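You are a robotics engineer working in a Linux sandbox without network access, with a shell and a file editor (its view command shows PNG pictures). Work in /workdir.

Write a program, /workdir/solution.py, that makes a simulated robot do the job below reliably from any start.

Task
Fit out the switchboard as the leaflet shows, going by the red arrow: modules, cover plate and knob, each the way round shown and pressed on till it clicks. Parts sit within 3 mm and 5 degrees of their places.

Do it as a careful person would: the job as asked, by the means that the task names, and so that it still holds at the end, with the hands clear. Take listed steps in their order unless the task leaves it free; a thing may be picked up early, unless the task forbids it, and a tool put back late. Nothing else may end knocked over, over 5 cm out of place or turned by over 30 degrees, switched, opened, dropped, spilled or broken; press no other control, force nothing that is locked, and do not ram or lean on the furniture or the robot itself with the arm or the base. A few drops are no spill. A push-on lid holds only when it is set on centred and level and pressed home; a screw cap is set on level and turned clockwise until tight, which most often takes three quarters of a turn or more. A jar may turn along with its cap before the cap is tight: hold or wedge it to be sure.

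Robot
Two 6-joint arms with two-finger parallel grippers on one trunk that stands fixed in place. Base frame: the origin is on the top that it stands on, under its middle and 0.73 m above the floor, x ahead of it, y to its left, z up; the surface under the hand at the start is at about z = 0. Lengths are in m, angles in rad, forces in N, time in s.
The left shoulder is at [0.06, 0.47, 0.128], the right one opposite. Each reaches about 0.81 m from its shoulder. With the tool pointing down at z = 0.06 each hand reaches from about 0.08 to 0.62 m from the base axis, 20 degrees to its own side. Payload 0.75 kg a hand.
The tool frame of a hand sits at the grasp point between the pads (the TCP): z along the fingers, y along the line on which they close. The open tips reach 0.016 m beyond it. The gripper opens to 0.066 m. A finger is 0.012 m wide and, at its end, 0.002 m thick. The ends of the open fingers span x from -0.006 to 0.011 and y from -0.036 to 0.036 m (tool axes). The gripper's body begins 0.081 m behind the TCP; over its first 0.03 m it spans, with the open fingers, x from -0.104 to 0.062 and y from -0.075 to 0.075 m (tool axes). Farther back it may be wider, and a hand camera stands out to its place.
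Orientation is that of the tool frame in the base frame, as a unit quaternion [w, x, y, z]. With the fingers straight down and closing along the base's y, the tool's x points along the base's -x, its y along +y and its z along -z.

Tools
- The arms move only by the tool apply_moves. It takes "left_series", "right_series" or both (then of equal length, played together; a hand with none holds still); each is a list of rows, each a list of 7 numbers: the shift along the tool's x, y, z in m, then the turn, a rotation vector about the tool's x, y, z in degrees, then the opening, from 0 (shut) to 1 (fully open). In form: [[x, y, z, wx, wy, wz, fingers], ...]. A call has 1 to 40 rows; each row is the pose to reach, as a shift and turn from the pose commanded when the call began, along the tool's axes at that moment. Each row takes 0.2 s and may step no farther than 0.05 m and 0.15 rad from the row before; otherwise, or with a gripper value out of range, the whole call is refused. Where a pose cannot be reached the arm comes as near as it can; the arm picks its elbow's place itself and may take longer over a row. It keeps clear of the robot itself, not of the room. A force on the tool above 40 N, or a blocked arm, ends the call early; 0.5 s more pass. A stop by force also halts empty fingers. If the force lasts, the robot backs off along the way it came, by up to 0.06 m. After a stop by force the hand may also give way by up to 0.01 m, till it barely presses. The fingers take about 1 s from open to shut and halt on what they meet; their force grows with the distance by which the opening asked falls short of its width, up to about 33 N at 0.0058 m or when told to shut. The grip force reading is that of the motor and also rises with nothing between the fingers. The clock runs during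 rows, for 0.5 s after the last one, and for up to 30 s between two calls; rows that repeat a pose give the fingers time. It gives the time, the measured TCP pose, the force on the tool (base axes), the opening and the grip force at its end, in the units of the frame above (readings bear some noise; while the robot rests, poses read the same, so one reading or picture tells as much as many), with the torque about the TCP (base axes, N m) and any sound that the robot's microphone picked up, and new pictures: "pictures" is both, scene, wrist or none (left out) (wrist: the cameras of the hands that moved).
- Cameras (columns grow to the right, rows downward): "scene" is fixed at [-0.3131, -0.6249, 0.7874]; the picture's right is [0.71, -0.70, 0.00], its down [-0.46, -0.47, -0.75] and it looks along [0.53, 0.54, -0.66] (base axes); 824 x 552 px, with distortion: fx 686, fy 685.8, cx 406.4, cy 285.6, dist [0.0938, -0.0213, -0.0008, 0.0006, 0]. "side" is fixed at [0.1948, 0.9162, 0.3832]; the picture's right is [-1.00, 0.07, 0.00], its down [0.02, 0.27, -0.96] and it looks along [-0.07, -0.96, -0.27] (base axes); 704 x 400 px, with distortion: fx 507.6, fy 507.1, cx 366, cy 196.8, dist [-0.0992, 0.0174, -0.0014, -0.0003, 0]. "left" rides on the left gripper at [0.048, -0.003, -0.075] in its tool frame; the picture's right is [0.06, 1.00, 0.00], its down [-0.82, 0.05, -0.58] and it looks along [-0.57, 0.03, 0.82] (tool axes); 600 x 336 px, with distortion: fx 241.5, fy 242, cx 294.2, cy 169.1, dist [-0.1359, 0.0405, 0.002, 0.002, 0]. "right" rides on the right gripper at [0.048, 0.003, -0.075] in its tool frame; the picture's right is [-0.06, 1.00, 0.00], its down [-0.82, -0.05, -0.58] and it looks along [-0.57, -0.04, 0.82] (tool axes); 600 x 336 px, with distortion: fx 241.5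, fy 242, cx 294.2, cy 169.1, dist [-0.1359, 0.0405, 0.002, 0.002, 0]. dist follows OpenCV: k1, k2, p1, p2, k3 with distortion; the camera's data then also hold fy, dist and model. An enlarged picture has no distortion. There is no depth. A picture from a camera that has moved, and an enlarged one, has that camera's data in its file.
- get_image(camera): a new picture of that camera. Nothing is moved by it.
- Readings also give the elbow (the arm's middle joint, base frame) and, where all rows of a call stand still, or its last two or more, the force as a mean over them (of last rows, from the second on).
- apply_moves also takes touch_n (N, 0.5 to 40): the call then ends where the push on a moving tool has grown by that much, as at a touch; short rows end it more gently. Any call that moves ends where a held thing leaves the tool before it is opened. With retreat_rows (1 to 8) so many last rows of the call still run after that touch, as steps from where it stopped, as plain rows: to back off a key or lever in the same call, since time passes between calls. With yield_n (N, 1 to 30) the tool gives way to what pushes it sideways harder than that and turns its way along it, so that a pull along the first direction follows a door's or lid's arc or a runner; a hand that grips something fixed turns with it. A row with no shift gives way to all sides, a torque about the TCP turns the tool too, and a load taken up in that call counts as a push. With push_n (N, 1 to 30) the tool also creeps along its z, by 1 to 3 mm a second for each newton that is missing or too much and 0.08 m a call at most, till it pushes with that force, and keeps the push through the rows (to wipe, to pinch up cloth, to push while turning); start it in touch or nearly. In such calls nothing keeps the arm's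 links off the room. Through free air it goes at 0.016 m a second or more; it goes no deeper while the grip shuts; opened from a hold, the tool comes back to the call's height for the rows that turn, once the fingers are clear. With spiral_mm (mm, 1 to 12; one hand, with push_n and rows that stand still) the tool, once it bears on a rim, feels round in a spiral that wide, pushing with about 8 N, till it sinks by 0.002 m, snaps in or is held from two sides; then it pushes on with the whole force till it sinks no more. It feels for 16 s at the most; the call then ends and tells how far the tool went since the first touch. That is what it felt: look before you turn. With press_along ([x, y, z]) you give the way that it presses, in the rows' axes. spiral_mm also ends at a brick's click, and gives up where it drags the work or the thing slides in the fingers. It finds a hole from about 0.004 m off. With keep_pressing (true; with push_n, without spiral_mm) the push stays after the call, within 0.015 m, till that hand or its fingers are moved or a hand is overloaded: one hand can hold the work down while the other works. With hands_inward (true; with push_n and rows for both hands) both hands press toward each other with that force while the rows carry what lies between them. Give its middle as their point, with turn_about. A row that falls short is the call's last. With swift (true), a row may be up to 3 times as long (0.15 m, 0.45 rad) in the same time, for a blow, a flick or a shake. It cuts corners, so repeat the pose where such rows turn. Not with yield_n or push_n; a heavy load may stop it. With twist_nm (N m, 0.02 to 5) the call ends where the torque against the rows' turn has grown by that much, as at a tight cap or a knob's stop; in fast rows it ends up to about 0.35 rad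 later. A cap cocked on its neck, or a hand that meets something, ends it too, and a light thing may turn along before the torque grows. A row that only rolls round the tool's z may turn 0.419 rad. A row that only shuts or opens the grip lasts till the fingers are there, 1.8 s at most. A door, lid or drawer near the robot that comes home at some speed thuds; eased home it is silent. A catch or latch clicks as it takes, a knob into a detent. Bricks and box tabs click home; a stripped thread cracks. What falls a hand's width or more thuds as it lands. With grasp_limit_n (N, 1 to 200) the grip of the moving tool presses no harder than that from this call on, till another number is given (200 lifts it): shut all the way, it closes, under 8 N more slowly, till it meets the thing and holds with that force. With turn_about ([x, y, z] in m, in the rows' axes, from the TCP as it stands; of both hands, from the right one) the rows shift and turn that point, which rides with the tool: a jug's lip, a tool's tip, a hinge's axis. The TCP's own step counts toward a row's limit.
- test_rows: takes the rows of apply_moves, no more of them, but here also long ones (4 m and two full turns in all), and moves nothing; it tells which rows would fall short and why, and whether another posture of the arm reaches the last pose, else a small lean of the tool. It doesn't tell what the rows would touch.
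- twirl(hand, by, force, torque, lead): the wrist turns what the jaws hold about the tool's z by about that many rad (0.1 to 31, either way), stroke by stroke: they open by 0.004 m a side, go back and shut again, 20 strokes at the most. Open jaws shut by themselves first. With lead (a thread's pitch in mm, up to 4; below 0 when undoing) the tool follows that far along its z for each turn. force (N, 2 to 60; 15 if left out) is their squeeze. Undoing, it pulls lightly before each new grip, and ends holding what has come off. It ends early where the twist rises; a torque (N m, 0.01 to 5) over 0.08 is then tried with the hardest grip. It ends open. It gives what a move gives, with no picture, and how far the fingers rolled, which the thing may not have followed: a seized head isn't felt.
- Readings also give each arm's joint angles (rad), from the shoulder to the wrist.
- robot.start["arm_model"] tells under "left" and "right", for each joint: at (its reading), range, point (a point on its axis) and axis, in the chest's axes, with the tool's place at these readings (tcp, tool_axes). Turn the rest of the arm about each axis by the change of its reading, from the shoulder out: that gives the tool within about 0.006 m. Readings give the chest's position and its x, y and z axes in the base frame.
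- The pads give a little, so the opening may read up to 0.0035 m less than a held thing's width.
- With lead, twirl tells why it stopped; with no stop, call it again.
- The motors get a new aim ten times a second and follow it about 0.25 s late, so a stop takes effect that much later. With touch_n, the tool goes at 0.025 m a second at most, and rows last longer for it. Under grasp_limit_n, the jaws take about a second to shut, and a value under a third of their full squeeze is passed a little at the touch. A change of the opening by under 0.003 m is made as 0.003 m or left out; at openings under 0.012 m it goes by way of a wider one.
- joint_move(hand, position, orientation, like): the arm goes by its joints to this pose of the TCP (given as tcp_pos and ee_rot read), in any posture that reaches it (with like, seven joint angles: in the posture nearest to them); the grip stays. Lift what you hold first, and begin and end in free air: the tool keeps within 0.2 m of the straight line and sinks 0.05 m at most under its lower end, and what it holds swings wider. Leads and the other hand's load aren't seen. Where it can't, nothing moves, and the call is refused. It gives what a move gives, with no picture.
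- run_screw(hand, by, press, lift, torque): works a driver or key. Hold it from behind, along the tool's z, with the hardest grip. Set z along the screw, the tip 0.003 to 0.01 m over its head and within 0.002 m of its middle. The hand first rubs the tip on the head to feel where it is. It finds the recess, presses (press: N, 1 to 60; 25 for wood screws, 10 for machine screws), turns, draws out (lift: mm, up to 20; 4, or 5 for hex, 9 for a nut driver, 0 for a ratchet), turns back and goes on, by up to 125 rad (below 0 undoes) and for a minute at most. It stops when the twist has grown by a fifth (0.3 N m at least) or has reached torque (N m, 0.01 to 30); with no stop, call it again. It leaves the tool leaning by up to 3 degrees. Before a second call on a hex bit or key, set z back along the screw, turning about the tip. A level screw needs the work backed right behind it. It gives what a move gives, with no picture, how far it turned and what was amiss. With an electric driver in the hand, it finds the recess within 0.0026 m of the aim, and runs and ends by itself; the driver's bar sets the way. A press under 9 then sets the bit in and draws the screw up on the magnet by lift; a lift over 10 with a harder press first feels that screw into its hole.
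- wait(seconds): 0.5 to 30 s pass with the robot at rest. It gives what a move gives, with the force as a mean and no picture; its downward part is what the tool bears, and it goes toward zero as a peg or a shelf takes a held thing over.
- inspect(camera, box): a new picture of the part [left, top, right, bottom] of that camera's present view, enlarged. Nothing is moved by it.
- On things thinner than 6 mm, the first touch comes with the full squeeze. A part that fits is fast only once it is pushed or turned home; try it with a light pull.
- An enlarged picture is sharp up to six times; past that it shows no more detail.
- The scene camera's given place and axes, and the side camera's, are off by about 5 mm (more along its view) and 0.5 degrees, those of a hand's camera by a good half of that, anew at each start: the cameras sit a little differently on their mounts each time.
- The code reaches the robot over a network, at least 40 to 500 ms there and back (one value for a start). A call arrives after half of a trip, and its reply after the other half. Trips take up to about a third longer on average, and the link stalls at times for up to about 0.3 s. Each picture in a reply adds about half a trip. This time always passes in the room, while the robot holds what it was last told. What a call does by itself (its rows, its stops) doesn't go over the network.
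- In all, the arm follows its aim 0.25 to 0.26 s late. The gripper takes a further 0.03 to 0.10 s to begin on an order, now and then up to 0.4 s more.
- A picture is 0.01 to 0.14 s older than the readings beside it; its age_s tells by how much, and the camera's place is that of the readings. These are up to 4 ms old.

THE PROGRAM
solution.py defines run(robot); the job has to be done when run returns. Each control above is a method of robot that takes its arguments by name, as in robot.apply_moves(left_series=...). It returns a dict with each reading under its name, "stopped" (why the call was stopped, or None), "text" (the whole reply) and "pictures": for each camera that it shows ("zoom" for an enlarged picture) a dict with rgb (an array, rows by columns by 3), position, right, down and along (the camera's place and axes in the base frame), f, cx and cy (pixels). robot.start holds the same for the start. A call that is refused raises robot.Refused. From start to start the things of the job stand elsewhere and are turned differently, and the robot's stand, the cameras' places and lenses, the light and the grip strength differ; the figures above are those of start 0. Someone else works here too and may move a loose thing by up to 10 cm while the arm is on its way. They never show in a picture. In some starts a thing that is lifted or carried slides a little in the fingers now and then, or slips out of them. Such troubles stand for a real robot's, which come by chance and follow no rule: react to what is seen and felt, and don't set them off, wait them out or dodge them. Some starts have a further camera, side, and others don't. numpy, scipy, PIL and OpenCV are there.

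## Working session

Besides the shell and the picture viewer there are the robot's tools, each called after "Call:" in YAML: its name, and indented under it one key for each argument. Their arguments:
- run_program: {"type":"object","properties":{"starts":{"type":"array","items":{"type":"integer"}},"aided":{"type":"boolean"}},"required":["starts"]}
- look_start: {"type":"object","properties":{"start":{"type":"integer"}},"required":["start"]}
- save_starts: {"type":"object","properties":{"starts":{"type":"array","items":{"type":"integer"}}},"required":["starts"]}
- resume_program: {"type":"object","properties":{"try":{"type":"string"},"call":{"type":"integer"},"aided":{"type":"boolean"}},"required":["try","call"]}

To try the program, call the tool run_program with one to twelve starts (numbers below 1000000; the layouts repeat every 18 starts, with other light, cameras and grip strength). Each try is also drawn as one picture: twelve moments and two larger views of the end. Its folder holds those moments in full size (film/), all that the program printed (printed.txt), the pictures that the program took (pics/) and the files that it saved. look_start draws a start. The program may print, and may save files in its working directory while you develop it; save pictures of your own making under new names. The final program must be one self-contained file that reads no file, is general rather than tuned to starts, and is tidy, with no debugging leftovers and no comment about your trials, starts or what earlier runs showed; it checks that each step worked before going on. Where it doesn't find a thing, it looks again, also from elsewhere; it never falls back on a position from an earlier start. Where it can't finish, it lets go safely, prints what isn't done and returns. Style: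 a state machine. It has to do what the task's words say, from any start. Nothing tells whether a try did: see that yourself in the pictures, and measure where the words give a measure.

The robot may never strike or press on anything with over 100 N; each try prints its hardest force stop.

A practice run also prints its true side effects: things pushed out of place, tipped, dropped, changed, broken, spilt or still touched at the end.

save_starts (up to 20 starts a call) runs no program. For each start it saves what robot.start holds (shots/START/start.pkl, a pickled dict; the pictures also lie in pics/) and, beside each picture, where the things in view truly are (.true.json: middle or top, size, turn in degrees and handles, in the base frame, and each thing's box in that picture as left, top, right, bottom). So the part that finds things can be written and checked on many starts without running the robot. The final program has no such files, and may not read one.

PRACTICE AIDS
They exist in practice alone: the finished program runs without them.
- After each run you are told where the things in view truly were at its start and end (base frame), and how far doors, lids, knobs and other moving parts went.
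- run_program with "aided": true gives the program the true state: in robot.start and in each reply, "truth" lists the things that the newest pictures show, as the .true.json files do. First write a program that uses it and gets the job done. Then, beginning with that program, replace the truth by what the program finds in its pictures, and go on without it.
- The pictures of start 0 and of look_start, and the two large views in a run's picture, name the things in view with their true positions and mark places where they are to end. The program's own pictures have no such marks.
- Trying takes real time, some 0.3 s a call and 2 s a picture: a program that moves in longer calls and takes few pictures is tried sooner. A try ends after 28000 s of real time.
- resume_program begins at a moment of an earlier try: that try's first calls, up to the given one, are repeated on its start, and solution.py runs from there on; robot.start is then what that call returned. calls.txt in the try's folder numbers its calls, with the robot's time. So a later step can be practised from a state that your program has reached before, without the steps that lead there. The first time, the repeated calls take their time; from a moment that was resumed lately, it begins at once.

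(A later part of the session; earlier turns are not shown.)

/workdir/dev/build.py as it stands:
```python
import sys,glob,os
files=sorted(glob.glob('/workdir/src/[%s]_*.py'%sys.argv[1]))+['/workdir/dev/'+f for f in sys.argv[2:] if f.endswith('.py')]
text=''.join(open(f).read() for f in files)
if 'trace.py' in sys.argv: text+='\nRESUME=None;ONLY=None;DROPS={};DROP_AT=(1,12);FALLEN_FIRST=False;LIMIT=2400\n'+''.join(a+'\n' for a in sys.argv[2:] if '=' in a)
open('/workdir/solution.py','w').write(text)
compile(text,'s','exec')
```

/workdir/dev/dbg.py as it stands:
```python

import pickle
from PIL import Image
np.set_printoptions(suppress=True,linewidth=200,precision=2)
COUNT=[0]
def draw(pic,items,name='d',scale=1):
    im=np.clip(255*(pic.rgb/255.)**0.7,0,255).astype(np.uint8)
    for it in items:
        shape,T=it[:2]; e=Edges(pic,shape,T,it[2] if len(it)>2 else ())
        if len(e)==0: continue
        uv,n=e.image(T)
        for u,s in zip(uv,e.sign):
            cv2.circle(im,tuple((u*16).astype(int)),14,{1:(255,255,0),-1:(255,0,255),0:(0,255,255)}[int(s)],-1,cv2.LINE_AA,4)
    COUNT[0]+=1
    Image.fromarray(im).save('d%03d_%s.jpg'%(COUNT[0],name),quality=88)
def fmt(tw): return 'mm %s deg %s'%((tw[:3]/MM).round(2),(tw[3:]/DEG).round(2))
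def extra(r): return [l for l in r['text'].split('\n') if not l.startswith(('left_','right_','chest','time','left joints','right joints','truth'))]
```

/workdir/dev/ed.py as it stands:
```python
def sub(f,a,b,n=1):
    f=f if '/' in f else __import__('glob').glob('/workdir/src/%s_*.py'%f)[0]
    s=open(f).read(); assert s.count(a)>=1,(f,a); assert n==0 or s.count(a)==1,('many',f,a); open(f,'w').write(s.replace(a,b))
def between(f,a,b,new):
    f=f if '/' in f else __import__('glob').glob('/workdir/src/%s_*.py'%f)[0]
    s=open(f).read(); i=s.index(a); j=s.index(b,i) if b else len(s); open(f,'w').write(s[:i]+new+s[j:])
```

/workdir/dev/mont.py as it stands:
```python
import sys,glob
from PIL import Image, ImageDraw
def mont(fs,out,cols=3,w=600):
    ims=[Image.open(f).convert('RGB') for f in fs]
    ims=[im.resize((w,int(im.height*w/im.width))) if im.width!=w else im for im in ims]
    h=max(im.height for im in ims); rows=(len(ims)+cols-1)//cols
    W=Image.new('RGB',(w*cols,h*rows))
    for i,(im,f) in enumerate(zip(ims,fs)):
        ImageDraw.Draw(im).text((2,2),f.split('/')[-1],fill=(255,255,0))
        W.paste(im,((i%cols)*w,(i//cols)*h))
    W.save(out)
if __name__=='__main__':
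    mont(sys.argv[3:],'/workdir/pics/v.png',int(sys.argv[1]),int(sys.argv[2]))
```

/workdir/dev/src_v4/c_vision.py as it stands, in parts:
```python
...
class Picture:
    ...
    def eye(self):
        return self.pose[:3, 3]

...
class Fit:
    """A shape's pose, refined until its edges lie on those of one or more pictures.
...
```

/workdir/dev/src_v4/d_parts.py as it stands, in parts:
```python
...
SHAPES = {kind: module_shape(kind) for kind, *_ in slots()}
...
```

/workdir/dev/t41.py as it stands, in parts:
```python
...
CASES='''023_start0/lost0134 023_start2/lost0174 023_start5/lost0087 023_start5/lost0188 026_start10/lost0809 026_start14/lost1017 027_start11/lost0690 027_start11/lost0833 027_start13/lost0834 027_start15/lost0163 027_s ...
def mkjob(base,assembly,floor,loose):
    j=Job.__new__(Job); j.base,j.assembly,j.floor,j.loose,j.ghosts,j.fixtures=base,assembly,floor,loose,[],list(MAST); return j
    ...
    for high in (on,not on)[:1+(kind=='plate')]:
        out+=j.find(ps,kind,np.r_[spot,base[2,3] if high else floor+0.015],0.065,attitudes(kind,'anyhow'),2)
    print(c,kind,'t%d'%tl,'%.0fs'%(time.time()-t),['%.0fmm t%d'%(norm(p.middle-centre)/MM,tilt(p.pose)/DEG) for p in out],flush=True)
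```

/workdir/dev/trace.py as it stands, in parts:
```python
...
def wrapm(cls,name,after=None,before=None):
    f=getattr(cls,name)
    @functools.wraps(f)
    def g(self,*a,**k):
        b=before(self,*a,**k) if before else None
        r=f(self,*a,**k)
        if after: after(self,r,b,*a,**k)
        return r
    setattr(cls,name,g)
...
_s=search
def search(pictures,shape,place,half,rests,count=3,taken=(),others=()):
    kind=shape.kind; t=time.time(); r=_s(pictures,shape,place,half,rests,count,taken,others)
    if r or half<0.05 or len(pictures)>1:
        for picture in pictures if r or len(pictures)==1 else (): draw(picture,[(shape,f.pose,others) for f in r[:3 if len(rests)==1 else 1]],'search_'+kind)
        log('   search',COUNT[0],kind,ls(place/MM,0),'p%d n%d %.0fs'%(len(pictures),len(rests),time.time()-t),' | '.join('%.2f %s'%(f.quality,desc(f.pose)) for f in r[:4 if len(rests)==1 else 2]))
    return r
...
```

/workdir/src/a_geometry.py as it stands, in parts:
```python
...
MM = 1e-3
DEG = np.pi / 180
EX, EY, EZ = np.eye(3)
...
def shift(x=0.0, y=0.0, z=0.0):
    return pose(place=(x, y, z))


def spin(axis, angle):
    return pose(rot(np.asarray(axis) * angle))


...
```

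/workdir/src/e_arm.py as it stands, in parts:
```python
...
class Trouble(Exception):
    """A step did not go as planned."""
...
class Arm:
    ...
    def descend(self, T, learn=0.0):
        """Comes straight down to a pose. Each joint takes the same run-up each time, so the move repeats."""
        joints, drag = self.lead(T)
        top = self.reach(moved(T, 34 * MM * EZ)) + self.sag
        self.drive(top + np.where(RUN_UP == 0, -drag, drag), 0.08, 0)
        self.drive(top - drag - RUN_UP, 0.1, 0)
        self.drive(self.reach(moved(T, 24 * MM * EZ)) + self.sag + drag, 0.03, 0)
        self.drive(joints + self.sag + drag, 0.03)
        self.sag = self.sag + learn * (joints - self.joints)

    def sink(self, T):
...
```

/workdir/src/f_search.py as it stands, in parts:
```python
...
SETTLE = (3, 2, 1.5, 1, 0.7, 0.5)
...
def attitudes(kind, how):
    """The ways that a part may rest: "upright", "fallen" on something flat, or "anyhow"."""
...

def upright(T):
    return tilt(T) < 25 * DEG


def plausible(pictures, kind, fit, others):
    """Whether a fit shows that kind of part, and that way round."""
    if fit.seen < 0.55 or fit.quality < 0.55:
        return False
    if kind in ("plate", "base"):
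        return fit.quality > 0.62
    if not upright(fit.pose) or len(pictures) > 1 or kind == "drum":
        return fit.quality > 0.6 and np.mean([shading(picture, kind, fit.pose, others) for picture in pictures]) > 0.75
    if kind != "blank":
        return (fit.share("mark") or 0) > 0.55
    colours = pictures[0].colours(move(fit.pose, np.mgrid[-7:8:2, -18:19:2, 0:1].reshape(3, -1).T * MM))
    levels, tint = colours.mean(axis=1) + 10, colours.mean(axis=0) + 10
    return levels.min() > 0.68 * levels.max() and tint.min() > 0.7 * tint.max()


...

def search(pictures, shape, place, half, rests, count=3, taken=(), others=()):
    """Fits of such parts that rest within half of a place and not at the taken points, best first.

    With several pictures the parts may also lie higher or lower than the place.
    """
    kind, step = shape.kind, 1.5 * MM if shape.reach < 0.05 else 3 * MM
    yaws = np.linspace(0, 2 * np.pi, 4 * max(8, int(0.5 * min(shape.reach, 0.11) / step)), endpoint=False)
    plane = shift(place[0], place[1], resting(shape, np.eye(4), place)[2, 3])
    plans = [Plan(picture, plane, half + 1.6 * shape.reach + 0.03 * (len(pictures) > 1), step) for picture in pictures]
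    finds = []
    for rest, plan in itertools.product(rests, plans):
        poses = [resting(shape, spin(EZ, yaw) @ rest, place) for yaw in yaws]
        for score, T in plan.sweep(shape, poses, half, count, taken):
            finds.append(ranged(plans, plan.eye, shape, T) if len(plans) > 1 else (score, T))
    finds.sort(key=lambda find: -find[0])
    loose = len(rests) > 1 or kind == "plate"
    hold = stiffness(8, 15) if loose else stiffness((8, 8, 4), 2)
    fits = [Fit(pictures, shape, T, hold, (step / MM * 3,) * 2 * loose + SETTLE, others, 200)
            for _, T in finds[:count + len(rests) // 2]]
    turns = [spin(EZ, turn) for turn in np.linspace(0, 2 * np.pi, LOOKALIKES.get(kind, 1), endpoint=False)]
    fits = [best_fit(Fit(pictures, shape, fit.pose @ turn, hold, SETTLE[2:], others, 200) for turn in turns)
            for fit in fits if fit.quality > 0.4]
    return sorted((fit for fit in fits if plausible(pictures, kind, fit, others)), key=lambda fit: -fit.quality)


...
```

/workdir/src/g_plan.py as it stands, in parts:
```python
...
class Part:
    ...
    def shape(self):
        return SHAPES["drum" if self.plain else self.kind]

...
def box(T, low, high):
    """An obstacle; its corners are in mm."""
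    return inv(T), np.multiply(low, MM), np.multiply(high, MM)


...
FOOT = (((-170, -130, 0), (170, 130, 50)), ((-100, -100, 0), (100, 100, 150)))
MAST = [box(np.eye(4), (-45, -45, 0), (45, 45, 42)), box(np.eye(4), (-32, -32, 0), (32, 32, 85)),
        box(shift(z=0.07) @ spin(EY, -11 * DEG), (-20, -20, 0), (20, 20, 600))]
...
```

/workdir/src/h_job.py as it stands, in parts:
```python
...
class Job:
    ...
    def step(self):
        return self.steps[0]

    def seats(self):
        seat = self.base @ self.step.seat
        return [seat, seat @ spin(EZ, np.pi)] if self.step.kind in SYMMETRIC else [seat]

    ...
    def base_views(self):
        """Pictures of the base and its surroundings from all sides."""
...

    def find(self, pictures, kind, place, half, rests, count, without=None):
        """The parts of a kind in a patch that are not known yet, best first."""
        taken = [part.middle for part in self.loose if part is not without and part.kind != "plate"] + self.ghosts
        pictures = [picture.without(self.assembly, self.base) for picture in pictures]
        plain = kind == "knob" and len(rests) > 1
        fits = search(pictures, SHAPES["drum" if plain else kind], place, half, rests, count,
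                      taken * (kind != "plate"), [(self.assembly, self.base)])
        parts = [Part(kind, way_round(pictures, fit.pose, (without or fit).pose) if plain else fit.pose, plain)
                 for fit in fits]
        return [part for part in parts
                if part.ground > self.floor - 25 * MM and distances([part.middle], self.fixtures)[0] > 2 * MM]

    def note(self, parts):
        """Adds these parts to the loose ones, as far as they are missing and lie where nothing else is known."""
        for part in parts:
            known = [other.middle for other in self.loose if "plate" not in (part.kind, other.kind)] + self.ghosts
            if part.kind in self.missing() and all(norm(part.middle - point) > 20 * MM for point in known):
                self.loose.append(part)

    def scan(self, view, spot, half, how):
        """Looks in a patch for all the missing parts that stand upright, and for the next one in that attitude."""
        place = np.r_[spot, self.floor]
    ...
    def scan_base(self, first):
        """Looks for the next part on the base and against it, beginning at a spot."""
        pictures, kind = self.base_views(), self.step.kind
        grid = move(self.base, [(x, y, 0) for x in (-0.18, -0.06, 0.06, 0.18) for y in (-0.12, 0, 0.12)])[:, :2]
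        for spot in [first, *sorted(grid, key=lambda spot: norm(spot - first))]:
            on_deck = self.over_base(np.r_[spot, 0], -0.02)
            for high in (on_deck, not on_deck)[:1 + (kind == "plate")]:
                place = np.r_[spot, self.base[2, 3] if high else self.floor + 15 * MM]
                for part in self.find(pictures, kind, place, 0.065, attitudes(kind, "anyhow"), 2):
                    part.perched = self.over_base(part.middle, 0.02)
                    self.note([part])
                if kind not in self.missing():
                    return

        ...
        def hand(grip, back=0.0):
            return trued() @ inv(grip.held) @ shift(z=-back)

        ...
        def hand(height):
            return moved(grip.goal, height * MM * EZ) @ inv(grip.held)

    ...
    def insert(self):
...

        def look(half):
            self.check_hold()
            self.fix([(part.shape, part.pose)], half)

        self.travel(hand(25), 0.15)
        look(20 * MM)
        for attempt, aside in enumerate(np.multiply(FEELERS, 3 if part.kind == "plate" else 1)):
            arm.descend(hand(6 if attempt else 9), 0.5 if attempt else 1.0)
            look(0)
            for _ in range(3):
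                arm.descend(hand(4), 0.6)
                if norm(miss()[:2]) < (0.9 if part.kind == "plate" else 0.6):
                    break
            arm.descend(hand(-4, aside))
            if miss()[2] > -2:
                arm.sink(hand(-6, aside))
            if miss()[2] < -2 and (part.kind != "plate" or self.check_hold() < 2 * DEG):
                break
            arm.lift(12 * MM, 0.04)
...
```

View /workdir/pics/v.png

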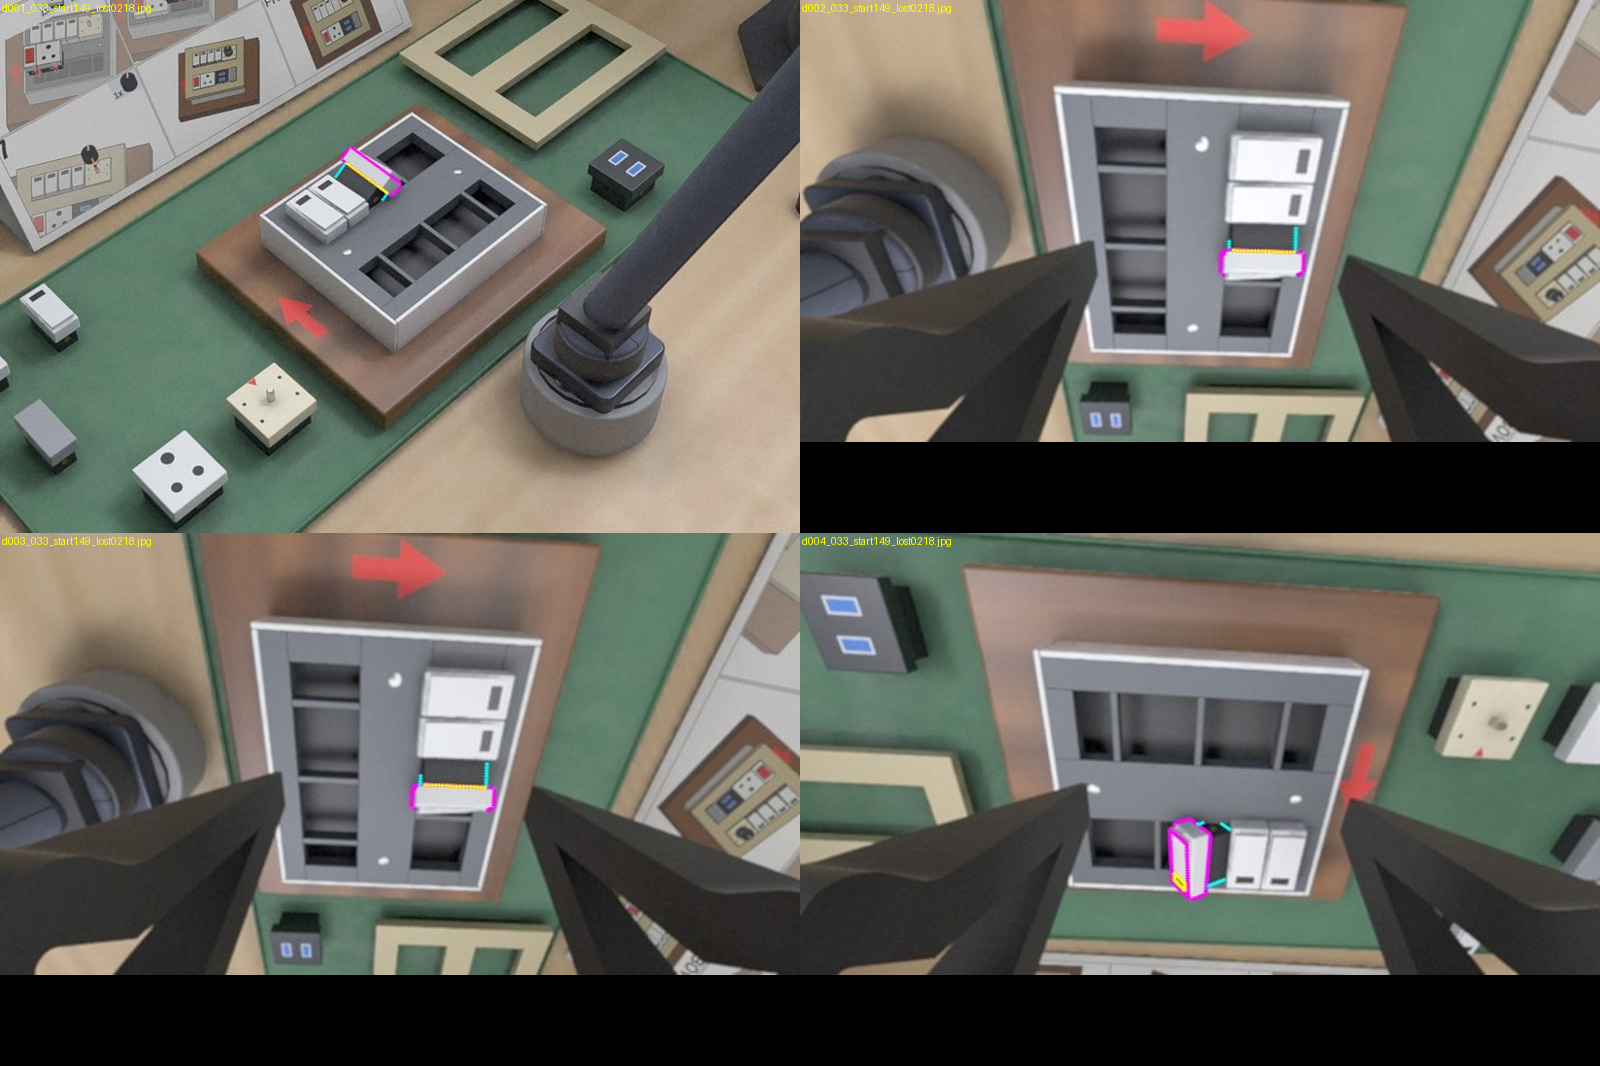

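```bash
cd /workdir; cat > dev/e1.py <<'E'
from ed import *
sub('f','''def upright(T):''','''def jammed(shape, seat):
    """The poses in which a module may stick askew in its slot."""
    turns = [(EX, 0), *itertools.product((EX, EY), (25, -25, 50, -50, 75, -75))]
    return [seat @ shift(*(np.cross(EZ, axis) * aside - 3 * EZ) * MM) @ spin(axis, angle * DEG) @ shift(*-shape.middle)
            for (axis, angle), aside in itertools.product(turns, (0, 8, -8, 16, -16))]


def upright(T):''')
sub('f','''    if fit.seen < 0.55 or fit.quality < 0.55:
''','''    if fit.quality < 0.55 or fit.seen < (0.3 if len(pictures) > 1 and fit.quality > 0.7 else 0.55):
''')
sub('f','''def search(pictures, shape, place, half, rests, count=3, taken=(), others=()):
    """Fits of such parts that rest within half of a place and not at the taken points, best first.

    With several pictures the parts may also lie higher or lower than the place.
''','''def search(pictures, shape, place, half, rests, count=3, taken=(), others=(), guesses=()):
    """Fits of such parts that rest within half of a place and not at the taken points, best first.

    With several pictures the parts may also lie higher or lower than the place. The guesses are tried as well.
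''')
sub('f','''            for _, T in finds[:count + len(rests) // 2]]
''','''            for _, T in finds[:count + len(rests) // 2]]
    guessed = [Fit(pictures, shape, T, hold, (7, 5, 4) + SETTLE, others, 150) for T in guesses]
    fits += sorted(guessed, key=lambda fit: -fit.merit)[:count]
''')
sub('h','''    def find(self, pictures, kind, place, half, rests, count, without=None):''','''    def find(self, pictures, kind, place, half, rests, count, without=None, guesses=()):''')
sub('h','''[(self.assembly, self.base)])
        parts =''','''[(self.assembly, self.base)], guesses)
        parts =''')
sub('h','''        pictures, kind = self.base_views(), self.step.kind
''','''        pictures, kind = self.base_views(), self.step.kind
        guesses = [] if kind in ("plate", "knob") else jammed(SHAPES[kind], self.seats()[0])
''')
sub('h','''attitudes(kind, "anyhow"), 2):
                    part.perched''','''attitudes(kind, "anyhow"), 2, None,
                                      guesses if spot is first else ()):
                    part.perched''')
sub('h','''        """Adds these parts to the loose ones, as far as they are missing and lie where nothing else is known."""''',
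'''        """Adds these parts to the loose ones, as far as they are missing and lie where nothing else is known.

        One that turns up after a setback is the next to be looked at.
        """''')
sub('h','''                self.loose.append(part)
''','''                self.loose.append(part)
                if self.setbacks and part.kind == self.step.kind:
                    self.part = part
''')
sub('h','''            arm.descend(hand(6 if attempt else 9), 0.5 if attempt else 1.0)
''','''            arm.descend(hand(6 if attempt else 9), 0.5 if attempt else 1.0)
            if arm.touches:
                raise Trouble(f"something is in the way of the {part.kind}")
''')
sub('e','''        self.sag = self.sag + learn * (joints - self.joints)
''','''        if not self.touches:
            self.sag = self.sag + learn * (joints - self.joints)
''')
between('g','MAST = [box','\n\n@functools','''MAST = [*(box(spin(EZ, angle * DEG), (-45, -19, 0), (45, 19, 42)) for angle in range(0, 180, 45)),
        box(np.eye(4), (-32, -32, 0), (32, 32, 85)),
        box(shift(z=0.07) @ spin(EY, -11 * DEG), (-20, -20, 0), (20, 20, 600))]
''')
E
cd dev && python3 e1.py; sed -i 's/def search(pictures,shape,place,half,rests,count=3,taken=(),others=()):/def search(pictures,shape,place,half,rests,count=3,taken=(),others=(),guesses=()):/; s/r=_s(pictures,shape,place,half,rests,count,taken,others)/r=_s(pictures,shape,place,half,rests,count,taken,others,guesses)/' trace.py
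sed -i "s/attitudes(kind,'anyhow'),2)/attitudes(kind,'anyhow'),2,None,[] if kind in ('plate','knob') else jammed(SHAPES[kind],myseat(kind,base,assembly,centre)))/" t41.py
sed -i "s/^def mkjob/def myseat(kind,base,assembly,centre): return next(base@s.seat for s in leaflet_steps() if s.kind==kind and not any((np.abs(s.seat[:3,3]-(0,0,0.005)-(lo+hi)\/2)<(hi-lo)\/2).all() for lo,hi in assembly.boxes[2:]))\ndef mkjob/; s/for p in out\]/for p in out[:4]]/" t41.py
(python3 t41.py 0 2 & python3 t41.py 1 2; wait) | sort; cd ..; grep -n "knob" runs/033_start160/trace.txt | tail -50 | cut -c1-200
```

```text
023_start0/lost0134 switch t105 27s ['0mm t103', '0mm t103', '0mm t103', '0mm t103']
023_start2/lost0174 socket t73 21s ['1mm t72', '1mm t72', '1mm t72', '1mm t72']
023_start5/lost0087 regulator t0 25s ['6mm t1', '6mm t1', '6mm t1', '6mm t1']
023_start5/lost0188 indicator t180 22s ['1mm t178', '1mm t171']
026_start10/lost0809 knob t0 3s ['1mm t178']
026_start14/lost1017 knob t87 2s ['0mm t88', '0mm t88', '1mm t72', '2mm t72']
027_start11/lost0690 blank t73 20s []
027_start11/lost0833 plate t24 24s ['2mm t24', '2mm t24', '2mm t24', '2mm t24']
027_start13/lost0834 knob t180 1s []
027_start15/lost0163 switch t25 14s ['1mm t24', '1mm t24']
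027_start15/lost0301 switch t83 15s ['1mm t82', '1mm t82', '1mm t82', '1mm t82']
027_start17/lost0616 socket t17 27s ['1mm t17', '1mm t17', '1mm t17', '1mm t17']
027_start17/lost1381 knob t0 2s ['1mm t0', '1mm t0', '1mm t0']
029_start19/lost0814 plate t37 18s ['1mm t37', '1mm t37', '1mm t37', '1mm t37']
029_start33/lost0821 plate t27 18s ['0mm t27', '0mm t27', '0mm t27']
029_start40/lost0424 regulator t137 23s ['6mm t136', '6mm t136', '6mm t136', '6mm t136']
029_start40/lost0615 indicator t26 18s ['1mm t25', '1mm t25', '1mm t25', '1mm t25']
033_start134/lost0343 regulator t25 20s ['5mm t24', '5mm t24']
033_start134/lost1104 regulator t25 20s ['5mm t23', '5mm t23', '5mm t23']
033_start134/lost1623 regulator t25 18s ['5mm t24', '5mm t24', '5mm t24', '5mm t24']
033_start149/lost0218 switch t58 20s ['1mm t56', '1mm t57', '1mm t57', '1mm t57']
033_start149/lost0578 switch t74 18s ['24mm t102', '24mm t102']
033_start158/lost0713 knob t87 2s ['1mm t84']
033_start160/lost0497 socket t25 21s ['0mm t25', '0mm t25', '0mm t25', '0mm t25']
033_start160/lost0821 knob t0 2s []
506:approach knob call 1042 t 1177
509:dismiss knob call 1052 t 1185
510:   search 171 knob [0.0 -80.0 2.0] p1 n1 1s 0.65 [25.5 -46.3 17.3] y42 t1
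517:approach knob call 1179 t 1315
523:dismiss knob call 1189 t 1323
525:approach knob call 1212 t 1347
530:dismiss knob call 1222 t 1354
533:approach knob call 1240 t 1373
536:grasp knob call 1245 t 1376
540:approach knob call 1249 t 1379
543:dismiss knob call 1257 t 1384
545:approach knob call 1266 t 1392
548:grasp knob call 1271 t 1396
718:TROUBLE there is no way to take the knob ['grasp:1715']
720:recover knob call 1440 t 1459
722:approach knob call 1444 t 1461
738:dismiss knob call 1462 t 1469
740:approach knob call 1466 t 1473
743:dismiss knob call 1475 t 1480
745:approach knob call 1479 t 1485
748:dismiss knob call 1487 t 1491
749:TROUBLE no knob is to be seen ['choose:1652']
751:recover knob call 1488 t 1492
757:   search 197 knob [0.0 -80.0 2.0] p1 n1 1s 0.79 [26.2 -44.2 13.0] y35 t1
759:approach knob call 1589 t 1584
763:dismiss knob call 1593 t 1587
766:approach knob call 1636 t 1632
769:dismiss knob call 1645 t 1642
771:approach knob call 1692 t 1695
774:dismiss knob call 1702 t 1707
793:approach knob call 1726 t 1757
798:dismiss knob call 1737 t 1767
802:approach knob call 1776 t 1804
805:dismiss knob call 1785 t 1811
811:approach knob call 1850 t 1882
814:dismiss knob call 1859 t 1891
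816:approach knob call 1863 t 1896
819:dismiss knob call 1872 t 1903
821:approach knob call 1876 t 1908
824:dismiss knob call 1884 t 1916
826:approach knob call 1919 t 1960
829:dismiss knob call 1929 t 1970
831:approach knob call 1934 t 1977
834:dismiss knob call 1943 t 1985
835:TROUBLE no knob is to be seen ['choose:1652']
837:recover knob call 1944 t 1986
839:give_up knob call 1948 t 1989
840:finish knob call 1948 t 1989
841:stop knob call 1949 t 1991
842:not done: knob
```

```bash
cd /workdir; sed -n '500,524p;752,764p' runs/033_start160/trace.txt | cut -c1-200; ls runs/033_start160/d171* runs/033_start160/d172* runs/033_start160/d197*  runs/033_start160/d198*; python3 dev/mont.py 2 800 runs/033_start160/d171* runs/033_start160/d172* runs/033_start160/d197*  runs/033_start160/d198*
```

```text
   search 166 drum [480.0 240.0 2.0] p1 n2 0s 0.81 [551.0 215.8 21.9] y110 t91
   search 167 drum [480.0 -560.0 2.0] p1 n2 0s 0.78 [424.3 -642.1 18.7] y162 t90
approach knob call 1032 t 1168
   plan right 0.2s bench [419.8 -510.0 14.4] y30 t0 w26/40 z[-0.02 0.69 -0.72] x[-0.0 0.7 0.7]
   search 168 drum [424.0 -634.0 5.0] p1 n3 0s 
   search 169 drum [424.0 -634.0 5.0] p1 n3 0s 0.79 [387.8 -622.4 9.7] y-94 t81
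approach knob call 1042 t 1177
   plan right 0.2s bench [359.8 -440.0 14.4] y90 t0 w26/40 z[-0.01 0.69 -0.72] x[-0.0 -0.7 -0.7]
   search 170 drum [388.0 -615.0 -6.0] p1 n3 0s 
dismiss knob call 1052 t 1185
   search 171 knob [0.0 -80.0 2.0] p1 n1 1s 0.65 [25.5 -46.3 17.3] y42 t1
   search 172 drum [0.0 -80.0 2.0] p1 n7 1s 0.89 [26.0 -43.6 11.0] y123 t6 | 0.88 [25.7 -45.4 12.7] y-60 t10
   see 173 base q0.86 v0.92 [-5.2 1.5 -1.3] [-0.0 0.7 0.0]
   see 174 base q0.82 v0.87 [2.6 2.9 -0.9] [0.2 -0.2 0.1]
   see 175 base q0.85 v0.45 [4.9 -2.0 -0.4] [-0.1 -0.7 0.1]
   see 176 base q0.83 v0.33 [-2.7 -2.7 2.1] [-0.3 0.3 -0.1]
   search 177 drum [480.0 80.0 2.0] p1 n7 0s 0.60 [413.8 131.3 22.1] y-12 t73
approach knob call 1179 t 1315
   plan left 0.2s None
   plan right 0.1s None
   blocked by robot
   search 178 drum [406.0 133.0 5.0] p1 n3 0s 
   search 179 drum [406.0 133.0 5.0] p1 n3 0s 0.70 [484.3 160.8 20.4] y-12 t75
dismiss knob call 1189 t 1323
   search 180 drum [320.0 -560.0 2.0] p1 n7 1s 0.65 [302.5 -608.7 27.1] y91 t87
   grip 66.0 65.9
   see 193 base q0.81 v0.87 [2.2 3.5 -1.5] [0.5 -0.2 0.0]
   see 194 base q0.84 v0.32 [-1.9 -3.7 1.8] [-0.4 0.1 -0.0]
   see 195 base q0.84 v0.92 [-4.8 1.6 -1.6] [0.1 0.7 -0.2]
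   see 196 base q0.85 v0.47 [4.8 -1.5 -0.4] [0.1 -0.8 0.1]
   search 197 knob [0.0 -80.0 2.0] p1 n1 1s 0.79 [26.2 -44.2 13.0] y35 t1
   search 198 drum [0.0 -80.0 2.0] p1 n2 0s 0.89 [26.6 -43.7 11.1] y-55 t5 | 0.67 [26.5 -40.8 10.3] y-102 t98
approach knob call 1589 t 1584
   plan right 0.2s None
   plan left 0.1s None
   search 199 drum [26.0 -49.0 -3.0] p1 n3 0s 0.87 [27.8 -42.8 12.6] y-146 t3 | 0.71 [28.5 -52.3 10.9] y-82 t74
dismiss knob call 1593 t 1587
   search 200 drum [480.0 240.0 2.0] p1 n2 0s 0.73 [547.5 227.6 19.9] y-49 t90
runs/033_start160/d171_search_knob.jpg
runs/033_start160/d172_search_drum.jpg
runs/033_start160/d197_search_knob.jpg
runs/033_start160/d198_search_drum.jpg
```

View /workdir/pics/v.png

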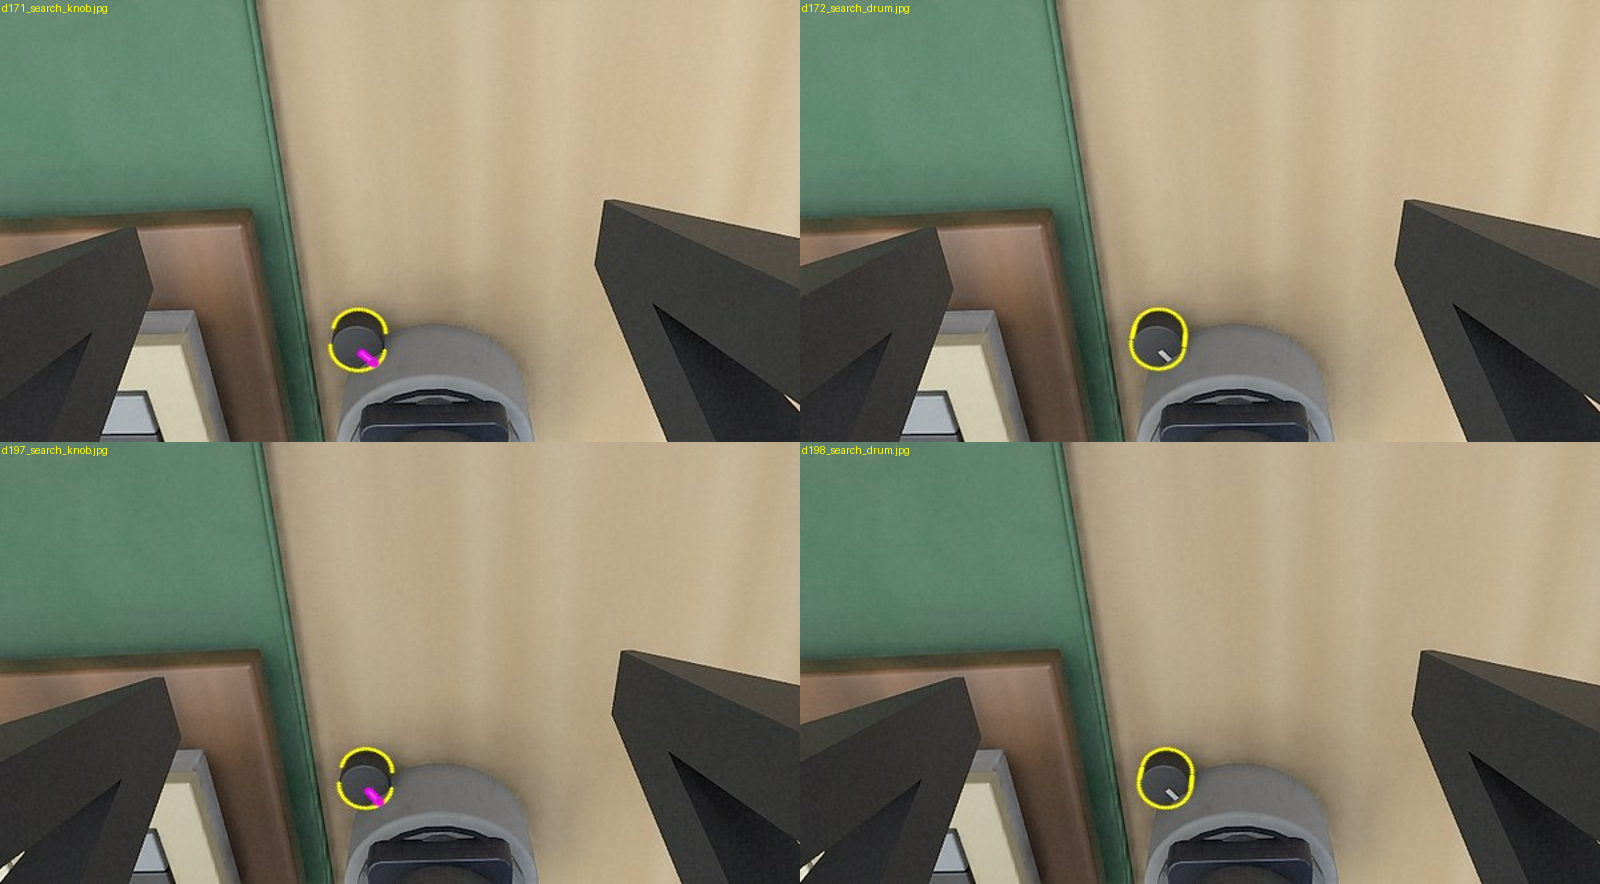

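```bash
cd /workdir; python3 dev/build.py a-h dbg.py trace.py LIMIT=3500 'ONLY=((0,1,2,4),(0,4,5,6),(4,6,7,8))' "DROPS={'*':0.7}" 'DROP_AT=(4,13)'
```

```text
(no output)
```

Call:
run_program:
  starts: [183,188,191,193,201,206]
  aided: true

```text
start 183: the program ran to its end; ended at 488 s after 338 calls; force stops 0; side effects: none; picture: runs/034_start183/film.png
truly, at the start (base frame, m): switchboard base middle [0.184, 0.005, 0.032], turned -90.0 degrees; white switch module middle [0.314, 0.185, 0.021], turned -90.0 degrees; white switch module middle [0.314, 0.245, 0.021], turned -90.0 degrees; white switch module middle [0.229, 0.185, 0.021], turned -90.0 degrees; white switch module middle [0.229, 0.245, 0.021], turned -90.0 degrees; red indicator module middle [0.314, 0.305, 0.021], turned -90.0 degrees; grey blank module middle [0.229, 0.305, 0.019], turned -90.0 degrees; white socket module middle [0.139, 0.26, 0.019], turned -90.0 degrees; black charger module middle [0.109, -0.18, 0.019], turned -90.0 degrees; cream regulator module middle [0.139, 0.18, 0.025], turned -90.0 degrees; gold cover plate middle [0.264, -0.245, 0.021], turned -90.0 degrees; black regulator knob middle [0.109, -0.265, 0.012], turned -90.0 degrees
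truly, at the end (base frame, m): switchboard base middle [0.184, 0.005, 0.032], turned -90.0 degrees; white switch module middle [0.314, 0.185, 0.021], turned -90.0 degrees; white switch module middle [0.314, 0.245, 0.021], turned -90.0 degrees; white switch module middle [0.229, 0.185, 0.021], turned -90.0 degrees; white switch module middle [0.229, 0.245, 0.021], turned -90.0 degrees; red indicator module middle [0.314, 0.305, 0.021], turned -90.0 degrees; grey blank module middle [0.147, -0.051, 0.057], turned 90.0 degrees; white socket module middle [0.147, 0.028, 0.057], turned -89.0 degrees; black charger module middle [0.147, -0.017, 0.057], turned -90.0 degrees; cream regulator module middle [0.221, -0.04, 0.063], turned -89.0 degrees; gold cover plate middle [0.264, -0.245, 0.021], turned -90.0 degrees; black regulator knob middle [0.109, -0.265, 0.012], turned -90.0 degrees
real 476 s left 0 {'heard': 4, 'snap': 4} ['regulator:test drop', 'socket:test drop']

start 188: the program ran to its end; ended at 849 s after 622 calls; force stops 0; side effects: none; picture: runs/034_start188/film.png
truly, at the start (base frame, m): switchboard base middle [0.184, 0.005, 0.032], turned -90.0 degrees; white switch module middle [0.314, 0.185, 0.021], turned -90.0 degrees; white switch module middle [0.314, 0.245, 0.021], turned -90.0 degrees; white switch module middle [0.229, 0.185, 0.021], turned -90.0 degrees; white switch module middle [0.229, 0.245, 0.021], turned -90.0 degrees; red indicator module middle [0.314, 0.305, 0.021], turned -90.0 degrees; grey blank module middle [0.229, 0.305, 0.019], turned -90.0 degrees; white socket module middle [0.139, 0.26, 0.019], turned -90.0 degrees; black charger module middle [0.109, -0.18, 0.019], turned -90.0 degrees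; cream regulator module middle [0.139, 0.18, 0.025], turned -90.0 degrees; gold cover plate middle [0.264, -0.245, 0.021], turned -90.0 degrees; black regulator knob middle [0.109, -0.265, 0.012], turned -90.0 degrees
truly, at the end (base frame, m): switchboard base middle [0.184, 0.005, 0.032], turned -90.0 degrees; white switch module middle [0.314, 0.185, 0.021], turned -90.0 degrees; white switch module middle [0.314, 0.245, 0.021], turned -90.0 degrees; white switch module middle [0.229, 0.185, 0.021], turned -90.0 degrees; white switch module middle [0.229, 0.245, 0.021], turned -90.0 degrees; red indicator module middle [0.314, 0.305, 0.021], turned -90.0 degrees; grey blank module middle [0.229, 0.305, 0.019], turned -90.0 degrees; white socket module middle [0.147, 0.028, 0.057], turned -89.0 degrees; black charger module middle [0.147, -0.018, 0.057], turned -90.0 degrees; cream regulator module middle [0.221, -0.04, 0.063], turned -90.0 degrees; gold cover plate middle [0.267, -0.246, 0.021], turned -90.0 degrees; black regulator knob middle [0.109, -0.265, 0.012], turned -90.0 degrees
real 804 s left 1 {'heard': 3, 'snap': 3} ['regulator:test drop', 'socket:test drop', 'charger:test drop', 'blank:the fingers missed the blank', 'blank:there is no way to take the blank', 'blank:the fingers missed the blank', 'blank:there is no way to take the blank', 'blank:there is no way to take the blank', 'blank:the fingers missed the blank', 'blank:there is no way to take the blank', 'blank:there is no way to take the blank']

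start 191: the program ran to its end; ended at 596 s after 442 calls; force stops 0; side effects: none; picture: runs/034_start191/film.png
truly, at the start (base frame, m): switchboard base middle [0.184, 0.005, 0.032], turned -90.0 degrees; white switch module middle [0.314, 0.185, 0.021], turned -90.0 degrees; white switch module middle [0.314, 0.245, 0.021], turned -90.0 degrees; white switch module middle [0.229, 0.185, 0.021], turned -90.0 degrees; white switch module middle [0.229, 0.245, 0.021], turned -90.0 degrees; red indicator module middle [0.314, 0.305, 0.021], turned -90.0 degrees; grey blank module middle [0.229, 0.305, 0.019], turned -90.0 degrees; white socket module middle [0.139, 0.26, 0.019], turned -90.0 degrees; black charger module middle [0.109, -0.18, 0.019], turned -90.0 degrees; cream regulator module middle [0.139, 0.18, 0.025], turned -90.0 degrees; gold cover plate middle [0.264, -0.245, 0.021], turned -90.0 degrees; black regulator knob middle [-0.05, -0.236, 0.008], turned -178.0 degrees; switchboard leaflet middle [0.481, 0.0, 0.133], turned -90.0 degrees
truly, at the end (base frame, m): switchboard base middle [0.184, 0.005, 0.032], turned -90.0 degrees; white switch module middle [0.314, 0.185, 0.021], turned -90.0 degrees; white switch module middle [0.314, 0.245, 0.021], turned -90.0 degrees; white switch module middle [0.221, 0.061, 0.059], turned -91.0 degrees; white switch module middle [0.229, 0.245, 0.021], turned -90.0 degrees; red indicator module middle [0.147, 0.061, 0.059], turned 89.0 degrees; grey blank module middle [0.229, 0.305, 0.019], turned -90.0 degrees; white socket module middle [0.147, 0.028, 0.057], turned -91.0 degrees; black charger module middle [0.109, -0.18, 0.019], turned -90.0 degrees; cream regulator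 module middle [0.221, -0.04, 0.063], turned -90.0 degrees; gold cover plate middle [0.264, -0.245, 0.021], turned -90.0 degrees; black regulator knob middle [-0.05, -0.236, 0.008], turned -178.0 degrees
real 619 s left 0 {'heard': 4, 'snap': 4} ['switch:test drop', 'regulator:test drop', 'indicator:test drop', 'socket:test drop']

start 193: the program ran to its end; ended at 334 s after 272 calls; force stops 0; side effects: none; picture: runs/034_start193/film.png
truly, at the start (base frame, m): switchboard base middle [0.184, 0.005, 0.032], turned -90.0 degrees; white switch module middle [0.314, 0.185, 0.021], turned -90.0 degrees; white switch module middle [0.314, 0.245, 0.021], turned -90.0 degrees; white switch module middle [0.229, 0.185, 0.021], turned -90.0 degrees; white switch module middle [0.229, 0.245, 0.021], turned -90.0 degrees; red indicator module middle [0.314, 0.305, 0.021], turned -90.0 degrees; grey blank module middle [0.229, 0.305, 0.019], turned -90.0 degrees; white socket module middle [0.139, 0.26, 0.019], turned -90.0 degrees; black charger module middle [0.109, -0.18, 0.019], turned -90.0 degrees; cream regulator module middle [0.139, 0.18, 0.025], turned -90.0 degrees; gold cover plate middle [0.264, -0.245, 0.021], turned -90.0 degrees; black regulator knob middle [0.109, -0.265, 0.012], turned -90.0 degrees
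truly, at the end (base frame, m): switchboard base middle [0.184, 0.005, 0.032], turned -90.0 degrees; white switch module middle [0.314, 0.185, 0.021], turned -90.0 degrees; white switch module middle [0.314, 0.245, 0.021], turned -90.0 degrees; white switch module middle [0.221, 0.061, 0.059], turned -89.0 degrees; white switch module middle [0.229, 0.245, 0.021], turned -90.0 degrees; red indicator module middle [0.147, 0.061, 0.059], turned -90.0 degrees; grey blank module middle [0.229, 0.305, 0.019], turned -90.0 degrees; white socket module middle [0.147, 0.027, 0.057], turned -90.0 degrees; black charger module middle [0.109, -0.18, 0.019], turned -90.0 degrees; cream regulator module middle [0.221, -0.04, 0.063], turned -91.0 degrees; gold cover plate middle [0.264, -0.245, 0.021], turned -90.0 degrees; black regulator knob middle [0.109, -0.265, 0.012], turned -90.0 degrees
real 345 s left 0 {'heard': 4, 'snap': 4} ['regulator:test drop']

start 201: the program ran to its end; ended at 648 s after 519 calls; force stops 0; side effects: none; picture: runs/034_start201/film.png
truly, at the start (base frame, m): switchboard base middle [0.184, 0.005, 0.032], turned -90.0 degrees; white switch module middle [0.314, 0.185, 0.021], turned -90.0 degrees; white switch module middle [0.314, 0.245, 0.021], turned -90.0 degrees; white switch module middle [0.229, 0.185, 0.021], turned -90.0 degrees; white switch module middle [0.229, 0.245, 0.021], turned -90.0 degrees; red indicator module middle [0.314, 0.305, 0.021], turned -90.0 degrees; grey blank module middle [0.229, 0.305, 0.019], turned -90.0 degrees; white socket module middle [0.139, 0.26, 0.019], turned -90.0 degrees; black charger module middle [0.109, -0.18, 0.019], turned -90.0 degrees; cream regulator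 module middle [0.139, 0.18, 0.025], turned -90.0 degrees; gold cover plate middle [0.264, -0.245, 0.021], turned -90.0 degrees; black regulator knob middle [0.109, -0.265, 0.012], turned -90.0 degrees
truly, at the end (base frame, m): switchboard base middle [0.184, 0.005, 0.032], turned -90.0 degrees; white switch module middle [0.22, 0.032, 0.069], turned -90.0 degrees; white switch module middle [0.314, 0.245, 0.021], turned -90.0 degrees; white switch module middle [0.221, 0.061, 0.059], turned -90.0 degrees; white switch module middle [0.361, 0.44, 0.017], turned 0.0 degrees; red indicator module middle [0.314, 0.305, 0.021], turned -90.0 degrees; grey blank module middle [0.229, 0.305, 0.019], turned -90.0 degrees; white socket module middle [0.139, 0.26, 0.019], turned -90.0 degrees; black charger module middle [0.109, -0.18, 0.019], turned -90.0 degrees; cream regulator module middle [0.139, 0.18, 0.025], turned -90.0 degrees; gold cover plate middle [0.264, -0.245, 0.021], turned -90.0 degrees; black regulator knob middle [0.109, -0.265, 0.012], turned -90.0 degrees
real 644 s left 3 {'heard': 1, 'snap': 1} ['switch:test drop', 'switch:test drop', 'switch:something is in the way of the swi', 'switch:something is in the way of the swi', 'switch:something is in the way of the swi', 'switch:something is in the way of the swi', 'switch:something is in the way of the swi', 'switch:something is in the way of the swi', 'switch:something is in the way of the swi', 'switch:something is in the way of the swi', 'switch:something is in the way of the swi']

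start 206: the program ran to its end; ended at 472 s after 313 calls; force stops 0; side effects: none; picture: runs/034_start206/film.png
truly, at the start (base frame, m): switchboard base middle [0.184, 0.005, 0.032], turned -90.0 degrees; white switch module middle [0.314, 0.185, 0.021], turned -90.0 degrees; white switch module middle [0.314, 0.245, 0.021], turned -90.0 degrees; white switch module middle [0.229, 0.185, 0.021], turned -90.0 degrees; white switch module middle [0.229, 0.245, 0.021], turned -90.0 degrees; red indicator module middle [0.314, 0.305, 0.021], turned -90.0 degrees; grey blank module middle [0.229, 0.305, 0.019], turned -90.0 degrees; white socket module middle [0.139, 0.26, 0.019], turned -90.0 degrees; black charger module middle [0.109, -0.18, 0.019], turned -90.0 degrees; cream regulator module middle [0.139, 0.18, 0.025], turned -90.0 degrees; gold cover plate middle [0.264, -0.245, 0.021], turned -90.0 degrees; black regulator knob middle [0.109, -0.265, 0.012], turned -90.0 degrees; switchboard leaflet middle [0.483, 0.0, 0.133], turned -89.0 degrees
truly, at the end (base frame, m): switchboard base middle [0.184, 0.005, 0.032], turned -90.0 degrees; white switch module middle [0.314, 0.185, 0.021], turned -90.0 degrees; white switch module middle [0.314, 0.245, 0.021], turned -90.0 degrees; white switch module middle [0.229, 0.185, 0.021], turned -90.0 degrees; white switch module middle [0.229, 0.245, 0.021], turned -90.0 degrees; red indicator module middle [0.314, 0.305, 0.021], turned -90.0 degrees; grey blank module middle [0.147, -0.051, 0.057], turned -91.0 degrees; white socket module middle [0.147, 0.028, 0.057], turned -90.0 degrees; black charger module middle [0.147, -0.018, 0.057], turned 89.0 degrees; cream regulator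 module middle [0.221, -0.04, 0.063], turned -90.0 degrees; gold cover plate middle [0.264, -0.245, 0.021], turned -90.0 degrees; black regulator knob middle [0.109, -0.265, 0.012], turned -90.0 degrees
real 431 s left 0 {'heard': 4, 'snap': 4} ['regulator:test drop', 'socket:test drop', 'charger:test drop', 'blank:test drop']
```

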